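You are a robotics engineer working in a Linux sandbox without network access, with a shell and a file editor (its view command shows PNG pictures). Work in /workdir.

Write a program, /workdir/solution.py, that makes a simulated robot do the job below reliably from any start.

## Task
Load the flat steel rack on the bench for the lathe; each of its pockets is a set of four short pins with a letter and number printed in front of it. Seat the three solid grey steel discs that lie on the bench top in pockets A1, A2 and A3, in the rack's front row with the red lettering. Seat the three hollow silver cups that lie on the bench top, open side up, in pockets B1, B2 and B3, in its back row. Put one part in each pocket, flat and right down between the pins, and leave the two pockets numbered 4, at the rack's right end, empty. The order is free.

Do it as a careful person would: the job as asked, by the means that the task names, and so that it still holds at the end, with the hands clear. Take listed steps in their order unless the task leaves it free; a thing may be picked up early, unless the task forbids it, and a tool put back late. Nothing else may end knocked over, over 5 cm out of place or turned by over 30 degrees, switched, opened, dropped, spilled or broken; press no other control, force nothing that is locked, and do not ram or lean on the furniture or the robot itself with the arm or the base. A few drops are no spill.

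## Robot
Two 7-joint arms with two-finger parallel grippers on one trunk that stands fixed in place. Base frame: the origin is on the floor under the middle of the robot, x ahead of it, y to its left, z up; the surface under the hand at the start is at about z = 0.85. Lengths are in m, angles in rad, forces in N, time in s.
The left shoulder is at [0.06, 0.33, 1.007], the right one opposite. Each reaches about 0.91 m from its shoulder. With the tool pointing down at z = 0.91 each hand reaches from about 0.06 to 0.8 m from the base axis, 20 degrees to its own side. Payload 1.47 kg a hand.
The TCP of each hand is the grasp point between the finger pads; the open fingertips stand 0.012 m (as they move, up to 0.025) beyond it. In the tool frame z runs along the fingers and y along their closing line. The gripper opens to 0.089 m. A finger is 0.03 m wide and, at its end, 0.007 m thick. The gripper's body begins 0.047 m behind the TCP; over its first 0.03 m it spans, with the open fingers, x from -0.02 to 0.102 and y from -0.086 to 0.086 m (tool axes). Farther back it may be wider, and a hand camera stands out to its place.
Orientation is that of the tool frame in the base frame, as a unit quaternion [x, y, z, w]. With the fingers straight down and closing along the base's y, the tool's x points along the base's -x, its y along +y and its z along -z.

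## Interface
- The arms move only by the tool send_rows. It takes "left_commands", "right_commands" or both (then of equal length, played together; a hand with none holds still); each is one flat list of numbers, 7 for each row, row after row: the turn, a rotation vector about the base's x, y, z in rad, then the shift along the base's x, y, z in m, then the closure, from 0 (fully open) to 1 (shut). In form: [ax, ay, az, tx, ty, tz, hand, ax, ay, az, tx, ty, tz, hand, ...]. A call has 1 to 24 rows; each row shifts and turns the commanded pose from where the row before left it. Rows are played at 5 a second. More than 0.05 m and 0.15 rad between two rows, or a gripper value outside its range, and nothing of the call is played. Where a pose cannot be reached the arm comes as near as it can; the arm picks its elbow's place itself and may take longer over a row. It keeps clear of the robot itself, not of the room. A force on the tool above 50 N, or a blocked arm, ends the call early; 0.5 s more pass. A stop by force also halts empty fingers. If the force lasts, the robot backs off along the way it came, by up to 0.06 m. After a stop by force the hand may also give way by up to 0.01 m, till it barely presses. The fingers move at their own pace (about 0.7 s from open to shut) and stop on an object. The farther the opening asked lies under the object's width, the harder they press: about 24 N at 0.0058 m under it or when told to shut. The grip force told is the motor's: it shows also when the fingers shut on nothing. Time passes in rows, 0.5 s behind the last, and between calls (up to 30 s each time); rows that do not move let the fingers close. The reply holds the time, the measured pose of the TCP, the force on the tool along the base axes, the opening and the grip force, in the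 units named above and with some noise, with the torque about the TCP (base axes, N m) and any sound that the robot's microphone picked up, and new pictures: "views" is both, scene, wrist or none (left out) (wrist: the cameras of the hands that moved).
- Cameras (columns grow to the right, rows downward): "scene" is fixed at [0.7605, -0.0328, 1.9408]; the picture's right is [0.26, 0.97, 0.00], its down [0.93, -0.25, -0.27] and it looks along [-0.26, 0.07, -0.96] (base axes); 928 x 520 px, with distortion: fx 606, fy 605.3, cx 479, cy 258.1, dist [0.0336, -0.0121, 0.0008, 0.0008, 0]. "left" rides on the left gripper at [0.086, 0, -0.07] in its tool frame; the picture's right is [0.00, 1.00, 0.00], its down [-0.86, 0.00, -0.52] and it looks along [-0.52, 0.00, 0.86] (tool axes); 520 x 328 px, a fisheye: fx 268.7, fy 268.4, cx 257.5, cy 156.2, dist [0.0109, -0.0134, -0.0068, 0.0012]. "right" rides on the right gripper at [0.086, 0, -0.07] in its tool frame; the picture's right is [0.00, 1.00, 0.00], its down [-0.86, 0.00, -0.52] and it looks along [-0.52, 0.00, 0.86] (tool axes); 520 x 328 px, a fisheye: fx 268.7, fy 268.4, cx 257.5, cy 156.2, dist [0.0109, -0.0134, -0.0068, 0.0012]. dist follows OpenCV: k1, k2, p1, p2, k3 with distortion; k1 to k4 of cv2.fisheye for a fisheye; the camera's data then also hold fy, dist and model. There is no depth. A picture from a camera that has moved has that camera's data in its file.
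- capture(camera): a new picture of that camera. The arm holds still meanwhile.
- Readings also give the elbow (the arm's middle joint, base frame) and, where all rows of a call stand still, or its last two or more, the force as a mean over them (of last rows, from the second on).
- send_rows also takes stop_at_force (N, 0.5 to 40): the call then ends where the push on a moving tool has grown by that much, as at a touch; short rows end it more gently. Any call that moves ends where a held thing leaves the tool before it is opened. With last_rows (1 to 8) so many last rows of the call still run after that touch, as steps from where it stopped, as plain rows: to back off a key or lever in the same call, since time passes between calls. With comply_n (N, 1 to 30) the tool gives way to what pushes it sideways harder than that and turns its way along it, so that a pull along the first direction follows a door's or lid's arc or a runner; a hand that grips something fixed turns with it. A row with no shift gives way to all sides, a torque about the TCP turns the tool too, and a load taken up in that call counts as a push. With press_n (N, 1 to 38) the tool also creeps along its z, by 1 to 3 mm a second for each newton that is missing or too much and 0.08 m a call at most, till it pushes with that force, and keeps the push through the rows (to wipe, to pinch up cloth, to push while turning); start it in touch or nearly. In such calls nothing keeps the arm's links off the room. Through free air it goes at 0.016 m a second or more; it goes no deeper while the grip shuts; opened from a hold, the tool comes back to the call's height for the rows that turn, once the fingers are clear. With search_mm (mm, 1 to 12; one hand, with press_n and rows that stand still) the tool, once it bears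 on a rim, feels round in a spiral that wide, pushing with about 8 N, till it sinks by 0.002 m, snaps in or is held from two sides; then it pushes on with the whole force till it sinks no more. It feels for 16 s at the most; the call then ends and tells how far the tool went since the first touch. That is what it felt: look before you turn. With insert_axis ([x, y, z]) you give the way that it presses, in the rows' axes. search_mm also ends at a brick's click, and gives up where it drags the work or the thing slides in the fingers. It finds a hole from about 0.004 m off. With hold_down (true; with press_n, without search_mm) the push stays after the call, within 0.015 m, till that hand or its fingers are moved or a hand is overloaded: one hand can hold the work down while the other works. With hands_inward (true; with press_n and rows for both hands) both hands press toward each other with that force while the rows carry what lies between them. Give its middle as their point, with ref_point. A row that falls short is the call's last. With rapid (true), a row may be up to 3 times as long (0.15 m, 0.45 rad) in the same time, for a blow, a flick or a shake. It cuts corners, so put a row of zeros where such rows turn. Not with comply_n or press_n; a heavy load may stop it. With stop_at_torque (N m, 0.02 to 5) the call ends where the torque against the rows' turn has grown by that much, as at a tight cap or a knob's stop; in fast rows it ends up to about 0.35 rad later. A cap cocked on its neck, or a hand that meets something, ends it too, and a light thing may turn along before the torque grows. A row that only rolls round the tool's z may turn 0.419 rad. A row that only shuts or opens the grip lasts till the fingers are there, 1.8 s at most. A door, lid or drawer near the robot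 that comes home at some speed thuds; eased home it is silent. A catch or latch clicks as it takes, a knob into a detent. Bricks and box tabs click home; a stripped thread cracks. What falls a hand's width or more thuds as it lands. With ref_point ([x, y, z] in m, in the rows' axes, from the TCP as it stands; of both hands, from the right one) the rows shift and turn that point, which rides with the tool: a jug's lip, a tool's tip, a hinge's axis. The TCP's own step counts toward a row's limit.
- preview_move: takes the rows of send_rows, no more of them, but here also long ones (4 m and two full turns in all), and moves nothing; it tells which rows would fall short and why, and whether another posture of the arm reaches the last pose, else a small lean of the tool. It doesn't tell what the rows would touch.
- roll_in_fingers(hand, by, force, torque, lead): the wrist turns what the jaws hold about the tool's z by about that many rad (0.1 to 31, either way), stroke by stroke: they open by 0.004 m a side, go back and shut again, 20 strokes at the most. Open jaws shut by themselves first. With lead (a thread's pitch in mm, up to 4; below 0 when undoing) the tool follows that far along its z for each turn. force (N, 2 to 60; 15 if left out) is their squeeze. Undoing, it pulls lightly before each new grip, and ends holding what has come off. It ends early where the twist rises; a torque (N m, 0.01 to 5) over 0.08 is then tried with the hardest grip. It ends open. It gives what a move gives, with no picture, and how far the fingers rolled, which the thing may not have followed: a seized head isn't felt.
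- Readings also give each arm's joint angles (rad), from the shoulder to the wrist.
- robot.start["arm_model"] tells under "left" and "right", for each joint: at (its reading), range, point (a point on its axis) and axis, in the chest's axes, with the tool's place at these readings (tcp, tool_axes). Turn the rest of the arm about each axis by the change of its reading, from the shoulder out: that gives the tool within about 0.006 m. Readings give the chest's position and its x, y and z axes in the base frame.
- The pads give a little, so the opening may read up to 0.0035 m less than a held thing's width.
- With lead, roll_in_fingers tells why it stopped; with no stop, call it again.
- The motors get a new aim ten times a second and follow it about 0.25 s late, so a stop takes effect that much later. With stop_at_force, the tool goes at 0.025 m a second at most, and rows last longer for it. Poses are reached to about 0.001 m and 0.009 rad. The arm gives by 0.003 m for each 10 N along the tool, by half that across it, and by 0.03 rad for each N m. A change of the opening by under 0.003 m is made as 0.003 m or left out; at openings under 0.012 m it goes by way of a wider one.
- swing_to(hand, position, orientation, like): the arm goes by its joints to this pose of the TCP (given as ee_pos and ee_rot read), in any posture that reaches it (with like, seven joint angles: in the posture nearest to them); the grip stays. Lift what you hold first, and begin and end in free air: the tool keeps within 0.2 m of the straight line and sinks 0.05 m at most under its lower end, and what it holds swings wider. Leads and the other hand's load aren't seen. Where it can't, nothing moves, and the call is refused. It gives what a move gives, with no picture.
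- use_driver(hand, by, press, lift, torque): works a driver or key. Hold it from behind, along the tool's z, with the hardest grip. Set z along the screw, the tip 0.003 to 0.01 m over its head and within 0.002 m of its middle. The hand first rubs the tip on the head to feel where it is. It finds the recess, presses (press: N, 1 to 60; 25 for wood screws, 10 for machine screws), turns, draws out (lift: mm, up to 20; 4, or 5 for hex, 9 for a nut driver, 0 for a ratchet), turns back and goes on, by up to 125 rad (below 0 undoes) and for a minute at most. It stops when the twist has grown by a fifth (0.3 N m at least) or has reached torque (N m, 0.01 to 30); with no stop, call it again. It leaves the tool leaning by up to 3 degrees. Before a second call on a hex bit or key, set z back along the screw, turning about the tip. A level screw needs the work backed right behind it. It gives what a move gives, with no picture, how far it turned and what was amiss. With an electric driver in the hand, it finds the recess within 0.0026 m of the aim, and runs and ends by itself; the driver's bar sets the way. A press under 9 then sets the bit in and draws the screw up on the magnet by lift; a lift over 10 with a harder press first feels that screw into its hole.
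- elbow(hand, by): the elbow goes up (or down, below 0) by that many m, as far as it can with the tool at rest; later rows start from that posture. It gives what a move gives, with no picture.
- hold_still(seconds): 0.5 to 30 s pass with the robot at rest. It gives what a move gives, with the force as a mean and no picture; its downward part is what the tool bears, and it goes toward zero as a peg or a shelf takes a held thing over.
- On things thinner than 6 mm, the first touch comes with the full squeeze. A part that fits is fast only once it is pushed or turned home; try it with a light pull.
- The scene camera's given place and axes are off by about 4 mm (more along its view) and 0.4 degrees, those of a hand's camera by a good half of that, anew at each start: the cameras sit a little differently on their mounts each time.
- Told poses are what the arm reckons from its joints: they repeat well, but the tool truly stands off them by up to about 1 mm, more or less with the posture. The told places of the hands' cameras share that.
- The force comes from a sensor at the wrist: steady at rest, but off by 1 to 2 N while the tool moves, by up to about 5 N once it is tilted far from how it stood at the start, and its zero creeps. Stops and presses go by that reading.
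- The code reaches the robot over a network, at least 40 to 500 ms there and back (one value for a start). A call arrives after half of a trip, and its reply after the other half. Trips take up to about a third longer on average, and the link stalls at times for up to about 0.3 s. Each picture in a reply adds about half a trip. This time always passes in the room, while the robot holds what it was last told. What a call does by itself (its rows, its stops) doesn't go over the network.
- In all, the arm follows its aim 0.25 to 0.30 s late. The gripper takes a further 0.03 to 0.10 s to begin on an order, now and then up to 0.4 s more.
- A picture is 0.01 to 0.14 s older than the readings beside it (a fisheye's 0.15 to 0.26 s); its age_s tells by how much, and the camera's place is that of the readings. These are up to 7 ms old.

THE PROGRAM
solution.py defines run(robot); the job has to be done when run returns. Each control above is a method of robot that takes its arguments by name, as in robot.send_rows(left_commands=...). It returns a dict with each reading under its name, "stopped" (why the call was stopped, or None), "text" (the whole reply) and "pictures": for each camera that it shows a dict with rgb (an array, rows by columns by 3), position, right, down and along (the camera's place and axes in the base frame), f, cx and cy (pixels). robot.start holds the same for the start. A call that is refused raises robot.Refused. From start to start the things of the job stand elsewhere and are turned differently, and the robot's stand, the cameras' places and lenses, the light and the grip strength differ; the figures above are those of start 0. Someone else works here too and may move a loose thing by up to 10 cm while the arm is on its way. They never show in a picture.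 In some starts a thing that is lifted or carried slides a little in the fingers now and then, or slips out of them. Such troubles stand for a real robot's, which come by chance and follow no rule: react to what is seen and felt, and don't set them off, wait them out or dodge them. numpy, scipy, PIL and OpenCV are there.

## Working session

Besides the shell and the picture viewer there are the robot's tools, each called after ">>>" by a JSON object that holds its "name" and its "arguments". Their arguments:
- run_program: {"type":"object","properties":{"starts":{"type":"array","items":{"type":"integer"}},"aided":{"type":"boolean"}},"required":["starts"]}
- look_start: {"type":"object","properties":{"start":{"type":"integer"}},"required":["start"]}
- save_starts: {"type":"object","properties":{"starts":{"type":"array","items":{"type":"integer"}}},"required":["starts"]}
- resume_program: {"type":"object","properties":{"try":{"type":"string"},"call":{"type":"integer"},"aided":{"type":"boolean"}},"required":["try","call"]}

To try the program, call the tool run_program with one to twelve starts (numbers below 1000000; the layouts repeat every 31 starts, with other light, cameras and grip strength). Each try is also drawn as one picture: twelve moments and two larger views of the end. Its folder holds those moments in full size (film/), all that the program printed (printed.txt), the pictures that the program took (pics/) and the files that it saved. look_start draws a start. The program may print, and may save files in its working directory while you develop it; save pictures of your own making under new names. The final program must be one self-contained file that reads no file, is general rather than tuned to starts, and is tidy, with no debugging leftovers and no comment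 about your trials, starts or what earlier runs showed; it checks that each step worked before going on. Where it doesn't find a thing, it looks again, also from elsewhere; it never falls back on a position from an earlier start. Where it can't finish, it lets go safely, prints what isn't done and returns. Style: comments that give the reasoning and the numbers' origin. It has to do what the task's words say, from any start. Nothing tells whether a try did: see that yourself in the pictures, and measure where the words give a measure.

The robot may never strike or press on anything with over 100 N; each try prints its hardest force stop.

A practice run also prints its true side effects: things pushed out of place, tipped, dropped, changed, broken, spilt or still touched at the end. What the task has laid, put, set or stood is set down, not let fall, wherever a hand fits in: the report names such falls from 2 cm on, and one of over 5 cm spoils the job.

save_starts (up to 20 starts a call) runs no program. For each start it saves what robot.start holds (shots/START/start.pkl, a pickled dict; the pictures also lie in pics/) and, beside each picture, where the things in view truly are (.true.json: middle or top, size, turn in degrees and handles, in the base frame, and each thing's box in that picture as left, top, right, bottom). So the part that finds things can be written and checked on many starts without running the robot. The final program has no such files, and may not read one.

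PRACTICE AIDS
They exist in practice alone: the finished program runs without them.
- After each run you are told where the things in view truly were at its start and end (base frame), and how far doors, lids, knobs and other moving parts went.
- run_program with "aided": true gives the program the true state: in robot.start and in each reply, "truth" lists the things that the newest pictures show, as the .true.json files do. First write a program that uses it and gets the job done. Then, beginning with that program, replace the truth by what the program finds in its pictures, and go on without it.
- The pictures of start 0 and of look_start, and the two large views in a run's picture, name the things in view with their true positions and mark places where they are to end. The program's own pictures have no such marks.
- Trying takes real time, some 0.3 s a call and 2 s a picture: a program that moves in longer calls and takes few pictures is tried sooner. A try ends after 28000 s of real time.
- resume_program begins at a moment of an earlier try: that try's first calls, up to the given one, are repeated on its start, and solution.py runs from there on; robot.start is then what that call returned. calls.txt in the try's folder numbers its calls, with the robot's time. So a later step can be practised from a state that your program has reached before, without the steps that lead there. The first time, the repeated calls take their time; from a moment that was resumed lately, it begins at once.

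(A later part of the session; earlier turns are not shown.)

View /workdir/dev/m.png

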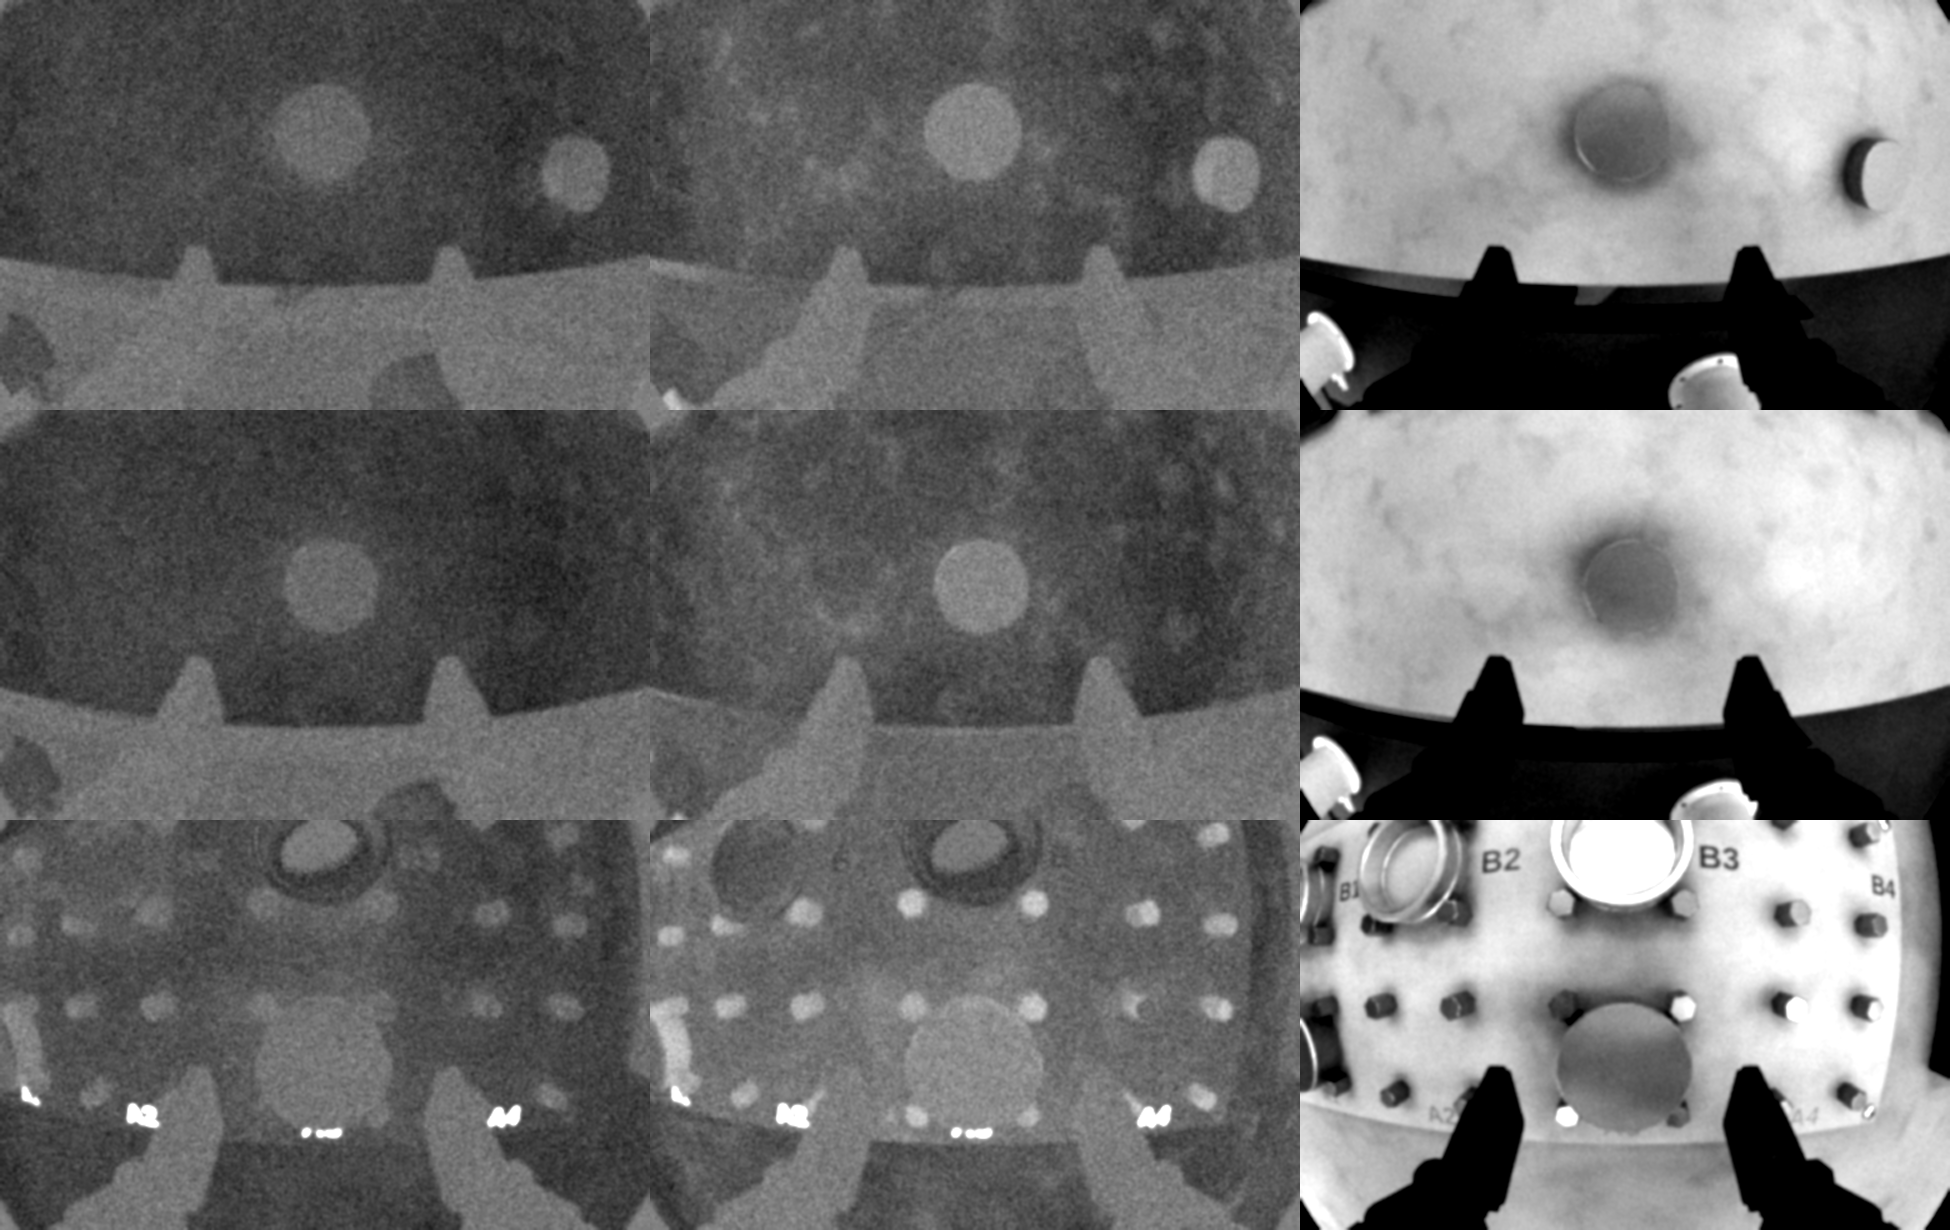

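```bash
cd /workdir && ls && ls dev runs && wc -l dev/core.py && sed -n 1,420p dev/core.py
```

```text
dev
pics
runs
shots
solution.py
start0
dev:
aided1.py
core.py
geom.py
lib.py
m.png
m0.png
m1.png
m2.png
med.png
mont.py
p1.py
r.png
show.py
summ.py
sv.py
t_flat.py
t_held.py
t_held2.py
t_held3.py
t_held4.py
t_held5.py
t_prof.py
t_scene.py
t_scene2.py
t_sweep.py
vis.py
wrap.py

runs:
003_start5
004_start21
004_start5
004_start6
005_start0
005_start2
1035 dev/core.py
"""Load the lathe rack: steel discs into pockets A1-A3, silver cups into B1-B3.

The scene camera finds the rack and the parts roughly. A hand camera then finds
each part exactly and, once it is held over its pocket, measures it against the
pins in one and the same picture, so that the camera's mounting error cancels.
The part is lowered until the plate is felt, and is looked at again afterwards.

Once the rack is found, everything is reckoned in the rack's frame: the origin in
the middle of the plate's top, x to the right along the rows, y from row A to row
B, z up. A pose is (x, y, z, tilt about x, tilt about y, turn about z).
"""
from dataclasses import dataclass, field

import cv2
import numpy as np
from scipy.optimize import linear_sum_assignment
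from scipy.spatial.transform import Rotation

RIGHT, AHEAD, UP = np.eye(3)

# The rack and the parts, as measured (m). The plate lies on a bench 0.85 m high.
PLATE_THICKNESS = 0.012
PLATE_IN_BASE = 0.850 + PLATE_THICKNESS
BENCH = -PLATE_THICKNESS
PLATE_HALF = np.array([0.228, 0.104])
POCKETS = {f"{row}{i + 1}": np.array([-0.165 + 0.11 * i, y, 0.0])
           for row, y in (("A", -0.05), ("B", 0.05)) for i in range(4)}
# Hexagonal pins on a pocket's diagonals, a flat towards it: 2 mm of play all round.
PIN_OFFSET, PIN_RADIUS, PIN_HEIGHT = 0.038, 0.006, 0.017
RADIUS, CHAMFER = 0.030, 0.001
HEIGHT = {"disc": 0.028, "cup": 0.027}
BORE_RADIUS, CUP_FLOOR = 0.025, 0.007
# The back row comes first, so that nothing has to be carried over a filled pocket.
WANTED = {"cup": ("B1", "B2", "B3"), "disc": ("A1", "A2", "A3")}

# Pointing straight down, a hand cannot reach the back row. Leaning by this much (rad)
# it can, and its camera, on the far side, then looks almost straight down.
LEAN = 0.35
# From the arm model: the TCP lies 0.247 m along the tool from the wrist's axis and
# 0.076 m beside it, and the wrist gets at most 0.649 m from the shoulder.
WRIST_BACK, WRIST_ASIDE = 0.247, 0.076
STRETCH_MIN, STRETCH_MAX = 0.20, 0.642
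AJAR = 0.14  # closure for a gap of 76 mm: 8 mm free on each side of a part
# The TCP from a part's middle: the fingertips then end 4 mm above the part's foot,
# and halfway between the front and back pins.
GRIP = np.array([0.0, -0.005, 0.015])
HOVER = 0.042  # above the grip, which leaves the fingertips 18 mm over the part
HEADROOM = 0.014  # under a carried part; no more, so that a slip does no harm
LOOKOUT = 0.13  # height of the TCP for travelling empty and for overviews
CAMERA_AHEAD = 0.055  # of the TCP, at the usual lean
LANE = -0.15  # parts are carried along this line, just clear of the plate's front
TOUCH = 6.0  # N; well above the 1 to 2 N that the sensor is off by while moving

# Outlines score 0.5 to 0.9 on a part in plain view and up to about 0.3 on clutter.
SEEN, SURE = 0.33, 0.42  # for a part where one is expected, and anywhere else
RACK_SEEN = 0.35  # share of the pins' edges that have to be found


class Setback(Exception):
    """A step did not work; the job goes on from what is seen next."""


# --------------------------------------------------------------------- geometry

def level(angle):
    """Horizontal unit vectors at these angles from the x axis."""
    angle = np.asarray(angle, float)
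    return np.stack([np.cos(angle), np.sin(angle), np.zeros_like(angle)], -1)


def turn(vector):
    return Rotation.from_rotvec(vector).as_matrix()


def turn_between(axes, goal):
    return Rotation.from_matrix(goal @ axes.T).as_rotvec()


def wrap(angle):
    return (angle + np.pi) % (2 * np.pi) - np.pi


def size(vector):
    return np.linalg.norm(vector, axis=-1)


def pose_at(point, axis=UP):
    """The pose of a round part with this middle and axis."""
    about = np.cross(UP, axis)
    return np.r_[point, about[:2] * np.arctan2(size(about), axis[2]) / max(size(about), 1e-9), 0.0]


def axes_of(pose):
    return turn([pose[3], pose[4], 0.0]) @ turn(pose[5] * UP)


def to_world(pose, points):
    return points @ axes_of(pose).T + pose[:3]


def to_local(pose, points):
    return (points - pose[:3]) @ axes_of(pose)


def grid(*ranges):
    """All combinations of the values -half ... half, for each (half, step) given."""
    lines = [np.arange(-round(half / step), round(half / step) + 1) * step for half, step in ranges]
    return np.stack(np.meshgrid(*lines, indexing="ij"), -1).reshape(-1, len(lines))


def tool(heading=0.0, lean=LEAN):
    """Tool axes: camera ahead, fingers down and leaning ahead, all turned left by heading."""
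    return turn(heading * UP) @ turn(lean * RIGHT) @ np.column_stack([AHEAD, RIGHT, -UP])


def heading_of(vector):
    return np.arctan2(-vector[0], vector[1])


def off_plate(point):
    """Horizontal distance from the plate's edge, below 0 over the plate."""
    return (np.abs(point[..., :2]) - PLATE_HALF).max(-1)


PIN_ANGLES = np.tile(np.radians([45, 135, 225, 315]), len(POCKETS))
PINS = np.repeat(list(POCKETS.values()), 4, axis=0) + PIN_OFFSET * level(PIN_ANGLES)
ROUND = level(np.arange(60) * np.pi / 30)


@dataclass(eq=False)
class Part:
    kind: str
    pose: np.ndarray
    failed: list = field(default_factory=list)  # headings from which a grip did not work

    @property
    def foot(self):
        return to_world(self.pose, -HEIGHT[self.kind] / 2 * UP)

    @property
    def tilt(self):
        return size(self.pose[3:5])

    @property
    def top(self):
        return self.foot[2] + HEIGHT[self.kind] + RADIUS * np.sin(self.tilt)

    def sits_in(self, pocket):
        """A part caught on a pin tilts by 0.28 rad or more, with its foot 8 mm or more up."""
        offset = self.foot - POCKETS[pocket]
        return size(offset[:2]) < 0.006 and offset[2] < 0.005 and self.tilt < 0.12

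    @property
    def done(self):
        return any(self.sits_in(pocket) for pocket in WANTED[self.kind])


# --------------------------------------------------------------------- pictures

def sample(image, pixels):
    return cv2.remap(image, pixels.astype(np.float32), None, cv2.INTER_LINEAR,
                     borderMode=cv2.BORDER_REPLICATE)


class View:
    """A picture, its gradients and its camera."""

    def __init__(self, picture):
        self.lens = picture
        self.origin = np.array(picture["position"], float)
        self.axes = Rotation.from_matrix([picture[k] for k in ("right", "down", "along")]).as_matrix()
        self.rgb = np.asarray(picture["rgb"], np.float32)
        smooth = cv2.GaussianBlur(self.rgb, (0, 0), 0.7)
        self.gx, self.gy = cv2.Sobel(smooth, -1, 1, 0) / 8, cv2.Sobel(smooth, -1, 0, 1) / 8
        # Edges are judged against the picture's own noise, whatever the light.
        self.grain = float(np.median(np.sqrt((self.gx ** 2 + self.gy ** 2).sum(-1)))) + 0.05

    def refer_to(self, frame):
        """Reckon the camera's place in the given frame from now on."""
        self.origin, self.axes = to_local(frame, self.origin), self.axes @ axes_of(frame)
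        return self

    def project(self, points):
        """OpenCV's lens models, cut off outside the field of view where they fold back."""
        k = self.lens["dist"]
        x, y, z = np.moveaxis((points - self.origin) @ self.axes.T, -1, 0)
        if self.lens["model"] == "fisheye":
            r = np.hypot(x, y) + 1e-12
            angle = np.minimum(np.arctan2(r, z), 1.35)
            s = angle * angle
            gain = angle * (1 + s * (k[0] + s * (k[1] + s * (k[2] + s * k[3])))) / r
            u, v = gain * x, gain * y
        else:
            x, y = np.clip(np.array([x, y]) / np.maximum(z, 1e-3), -1.5, 1.5)
            s = x * x + y * y
            gain = 1 + s * (k[0] + s * (k[1] + s * k[4]))
            u = gain * x + 2 * k[2] * x * y + k[3] * (s + 2 * x * x)
            v = gain * y + 2 * k[3] * x * y + k[2] * (s + 2 * y * y)
        return np.stack([self.lens["f"] * u + self.lens["cx"], self.lens["fy"] * v + self.lens["cy"]], -1)

    def shows(self, pixels, margin=2):
        return ((pixels > margin) & (pixels < np.array(self.rgb.shape[1::-1]) - 1 - margin)).all(-1)

    def trace(self, pose, outline):
        """The pixels of an outline at this pose, and its normals in the picture."""
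        points = to_world(pose, outline[0])
        pixels = self.project(points)
        step = self.project(points + 1e-4 * outline[1] @ axes_of(pose).T) - pixels
        step /= size(step)[:, None] + 1e-12
        return pixels, np.stack([-step[:, 1], step[:, 0]], -1).astype(np.float32)

    def slopes(self, pixels, normals):
        """Squared colour gradient across and along an outline."""
        gx, gy = sample(self.gx, pixels), sample(self.gy, pixels)
        nx, ny = normals[..., :1], normals[..., 1:]
        return ((gx * nx + gy * ny) ** 2).sum(-1), ((gy * nx - gx * ny) ** 2).sum(-1)

    def match(self, pixels, normals):
        """Near 1 where a clear edge runs along the outline, of whatever colour or sign:
        bare metal may mirror anything."""
        across, along = self.slopes(pixels, normals)
        return (across - along) / (across + along + (4 * self.grain) ** 2) * self.shows(pixels)


class Plan:
    """A picture's edges laid onto a square of a level plane, where circles are round."""

    def __init__(self, view, middle, half, cell):
        self.cell = cell
        line = grid((half, cell))[:, 0]
        self.points = middle + line[None, :, None] * RIGHT + line[:, None, None] * AHEAD
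        pixels = np.float32(view.project(self.points))
        gx, gy = sample(view.gx, pixels), sample(view.gy, pixels)
        dx, dy = np.gradient(pixels, axis=1), np.gradient(pixels, axis=0)
        scale = np.sqrt(np.abs(dx[..., :1] * dy[..., 1:] - dx[..., 1:] * dy[..., :1])) + 1e-9
        ex, ey = ((gx * d[..., :1] + gy * d[..., 1:]) / scale for d in (dx, dy))
        xx, yy, xy = (ex * ex).sum(-1), (ey * ey).sum(-1), (ex * ey).sum(-1)
        norm = view.shows(pixels) / (xx + yy + (2.5 * view.grain) ** 2)
        # Directions are kept as doubled angles, which drops the edges' sign.
        self.cos, self.sin = np.float32((xx - yy) * norm), np.float32(2 * xy * norm)

    def rings(self, radius, width):
        """For each cell, how well the edges at that radius run round it (up to 1)."""
        x, y = np.meshgrid(*[grid((radius + 3 * width, self.cell))[:, 0]] * 2)
        band = np.exp(-0.5 * ((np.hypot(x, y) - radius) / width) ** 2)
        angle = 2 * np.arctan2(y, x)
        return sum(cv2.filter2D(part, -1, np.float32(band * wave / band.sum()), borderType=cv2.BORDER_CONSTANT)
                   for part, wave in ((self.cos, np.cos(angle)), (self.sin, np.sin(angle))))

    def peaks(self, score, least, most):
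        """The best places, at least a part's radius apart."""
        found = []
        while score.max() > least and len(found) < most:
            row, column = np.unravel_index(score.argmax(), score.shape)
            found.append(self.points[row, column])
            score = np.where(size(self.points - found[-1]) < RADIUS, -1, score)
        return found


# A shape gives the edges that show from an eye, as points and directions in its own frame.

def rack_shape(eye):
    """Of each pin: the foot of the faces towards the eye, the top of the others, and
    the two upright edges between them."""
    angles = PIN_ANGLES[:, None] + np.arange(6) * np.pi / 3
    normals, ways = level(angles), level(angles + np.pi / 2)
    middles = PINS[:, None] + PIN_RADIUS * normals
    facing = ((eye - middles) * normals).sum(-1) > 0
    rims = middles + np.where(facing, 0, PIN_HEIGHT)[..., None] * UP
    from_aside = size((eye - PINS)[:, :2]) > 0.25 * eye[2]
    corners = (middles + PIN_RADIUS * np.tan(np.pi / 6) * ways)[
        (facing != np.roll(facing, -1, axis=1)) & from_aside[:, None]]
    points = [(rims + s * PIN_RADIUS * ways).reshape(-1, 3) for s in (-0.25, 0.25)]
    points += [corners + s * PIN_HEIGHT * UP for s in (0.3, 0.7)]
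    return (np.concatenate(points),
            np.concatenate([ways.reshape(-1, 3)] * 2 + [np.tile(UP, (len(corners), 1))] * 2))


def arcs(*circles):
    """An outline of level circles, each given as (radius, height, which points show)."""
    return (np.concatenate([radius * ROUND[shown] + z * UP for radius, z, shown in circles]),
            np.concatenate([np.cross(UP, ROUND[shown]) for _, _, shown in circles]))


def disc_shape(eye):
    """The chamfered top, and the foot on the side that faces the eye."""
    top, facing = HEIGHT["disc"] / 2, ROUND @ eye / RADIUS
    return arcs((RADIUS - CHAMFER, top, slice(None)), (RADIUS, top - CHAMFER, facing > 1),
                (RADIUS, CHAMFER - top, facing > 1.15))


def cup_shape(eye):
    """The rim between its chamfers, the far wall's top and floor, and the near foot."""
    top, facing = HEIGHT["cup"] / 2, ROUND @ eye / RADIUS
    depth = HEIGHT["cup"] - CUP_FLOOR
    floor = BORE_RADIUS * ROUND + (top - depth) * UP
    in_mouth = floor + (eye - floor) * depth / (eye[2] - top + depth)
    return arcs((RADIUS - CHAMFER, top, slice(None)), (BORE_RADIUS + CHAMFER, top, slice(None)),
                (BORE_RADIUS, top - CHAMFER, facing < 0.85), (RADIUS, CHAMFER - top, facing > 1.15),
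                (BORE_RADIUS, top - depth, size(in_mouth[:, :2]) < BORE_RADIUS - 0.002))


def bore_shape(eye):
    """The edges that a cup has and a disc has not."""
    points, ways = cup_shape(eye)
    inner = size(points[:, :2]) < RADIUS - 2 * CHAMFER
    return points[inner], ways[inner]


SHAPES = {"disc": disc_shape, "cup": cup_shape}


def scores(views, shape, pose, shifts=np.zeros((1, 3))):
    """How well the shape lies on the pictures' edges, for each shift of the pose."""
    total = 0.0
    for view in views:
        outline = shape(to_local(pose, view.origin))
        pixels = view.project(to_world(pose, outline[0]) + shifts[:, None])
        total += view.match(pixels, view.trace(pose, outline)[1]).mean(1)
    return total / len(views)


def nearest_edges(view, pixels, normals, reach):
    """Along each normal: how far off the best edge lies (pixels), and how clear it is."""
    steps = np.arange(-reach - 1, reach + 1.01, 0.5)
    across, along = view.slopes(pixels[:, None] + steps[:, None] * normals[:, None], normals[:, None])
    edge = np.sqrt(across)
    inner = edge[:, 1:-1]
    crest = (inner >= edge[:, :-2]) & (inner > edge[:, 2:]) & (across > 2 * along)[:, 1:-1]
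    merit = crest * np.sqrt(inner) * np.exp(-0.5 * (steps[1:-1] / reach) ** 2)
    best = merit.argmax(1) + 1
    before, peak, after = (edge[np.arange(len(best)), best + i] for i in (-1, 0, 1))
    found = (merit.max(1) > 0) & view.shows(pixels, reach + 1)
    gap = steps[best] + 0.25 * (after - before) / np.maximum(2 * peak - before - after, 1e-6)
    return found * gap, found * peak ** 2 / (peak ** 2 + (3 * view.grain) ** 2)


def fit(views, shape, start, spread, reaches):
    """Draw a shape onto the nearest edges, looking for them within each reach (pixels) in turn.

    spread tells how far each value of the pose may well be from the start.
    Returns the pose and the share of the outline that then lies on an edge.
    """
    pose, stiffness = start.copy(), np.asarray(spread, float) ** -2
    for reach in reaches:
        rows = []
        for view in views:
            outline = shape(to_local(pose, view.origin))
            pixels, normals = view.trace(pose, outline)
            moves = [((view.project(to_world(pose + nudge, outline[0])) - pixels) * normals).sum(1) / 1e-5
                     for nudge in 1e-5 * np.eye(6)]
            rows.append(np.column_stack([*nearest_edges(view, pixels, normals, reach), *moves])[view.shows(pixels)])
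        rows = np.concatenate(rows)
        gap, weight, slope = rows[:, 0], rows[:, 1], rows[:, 2:]
        step = np.zeros(6)
        for _ in range(5):  # least squares, reweighted to shed the edges of other things
            trust = 0.25 * weight / (1 + ((gap - slope @ step) / (0.3 * reach)) ** 2) ** 2
            step = np.linalg.solve(slope.T @ (trust[:, None] * slope) + np.diag(stiffness),
                                   slope.T @ (trust * gap) + stiffness * (start - pose))
        pose += step
    return pose, weight[np.abs(gap - slope @ step) < 1].sum() / max(len(rows), 1)


def locate(views, kind, guesses, span, depth, tilt=0.03):
    """The best pose of a part within span (level) and depth (along the line of sight) of
    any guess, and its score. The space is scanned before fitting, as a fit alone
    may settle on the wrong one of a part's many concentric edges."""
    shape, starts = SHAPES[kind], []
    sight = guesses[0][:3] - views[0].origin
    step = size(sight) / 110  # about 2.5 pixels, the width of an edge
    shifts = grid((span, step), (span, step), (depth, 2.5 * step)) @ [RIGHT, AHEAD, sight / size(sight)]
    for guess in guesses:
        merit = scores(views, shape, guess, shifts) - 0.03 * size(shifts) / size([span, depth])
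        starts += [(merit[i], guess + np.r_[shifts[i], 0, 0, 0]) for i in np.argsort(-merit)[:3]]
    starts.sort(key=lambda start: -start[0])
    poses = [fit(views, shape, start, [0.003, 0.003, 0.003, tilt, tilt, 1], [2, 1.5, 1.5])[0]
             for _, start in starts[:3 + len(guesses) // 8]]
    return max(((pose, scores(views, shape, pose)[0]) for pose in poses), key=lambda found: found[1])


def redness(view, rack):
    """How much red print stands in front of the front row's pockets."""
    patch = grid((0.012, 0.002), (0.008, 0.002), (0, 1)) - 0.044 * AHEAD
    points = np.array([POCKETS[f"A{i}"] + patch for i in range(1, 5)])
    colour = sample(view.rgb, view.project(to_world(rack, points)))
    red = (colour[..., 0] - colour[..., 1]) / (colour.mean(-1) + 10)
    return np.median(np.percentile(red, 90, axis=1) - np.percentile(red, 10, axis=1))


def search_rack(view):
    """The rack's pose in the base frame, from its 32 pins and red lettering, or None."""
    cell, reach, margin = 0.002, 375, 125  # 0.75 m round the space ahead, and half a rack
    plan = Plan(view, np.array([0.55, 0, PLATE_IN_BASE + PIN_HEIGHT / 2]), (reach + margin) * cell, cell)
    pins = cv2.GaussianBlur(plan.rings(PIN_RADIUS + 0.001, 0.002), (0, 0), 0.7)
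    best, width = (-1.0, None), 2 * reach + 1
    for angle in np.radians(np.arange(0, 180, 1.5)):
        total = np.zeros((width, width), np.float32)
        for x, y, _ in margin + np.rint(PINS @ turn(angle * UP).T / cell).astype(int):
            total += pins[y:y + width, x:x + width]
        row, column = np.unravel_index(total.argmax(), total.shape)
        if total[row, column] > best[0]:
            best = total[row, column], np.r_[plan.points[margin + row, margin + column, :2], PLATE_IN_BASE, 0, 0, angle]
    rack, share = fit([view], rack_shape, best[1], [0.01, 0.01, 0.006, 1e-4, 1e-4, 0.03], [3, 2, 1.5, 1.5])
    # The pins look the same turned half round; the lettering does not.
    rack = max((rack, rack - np.pi * np.eye(6)[5]), key=lambda pose: redness(view, pose))
    return rack if share > RACK_SEEN and redness(view, rack) > 0.1 else None


def fit_rack(view, span):
    """The pose of a rack that stands within span of the view's origin, or None."""
    shifts = grid((span, 0.0015), (span, 0.0015), (span / 4, 0.003))
    start = pose_at(shifts[scores([view], rack_shape, np.zeros(6), shifts).argmax()])
    rack, share = fit([view], rack_shape, start, [0.005, 0.005, 0.004, 0.006, 0.006, 0.015], [4, 3, 2, 1.5, 1.5])
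    return rack if share > RACK_SEEN else None


def in_work_space(points):
    """On the rack or on the bench before it. Round things that stand beside or behind
    the rack belong to the lathe's other equipment and are left alone."""
    x, y = points[..., 0], points[..., 1]
```

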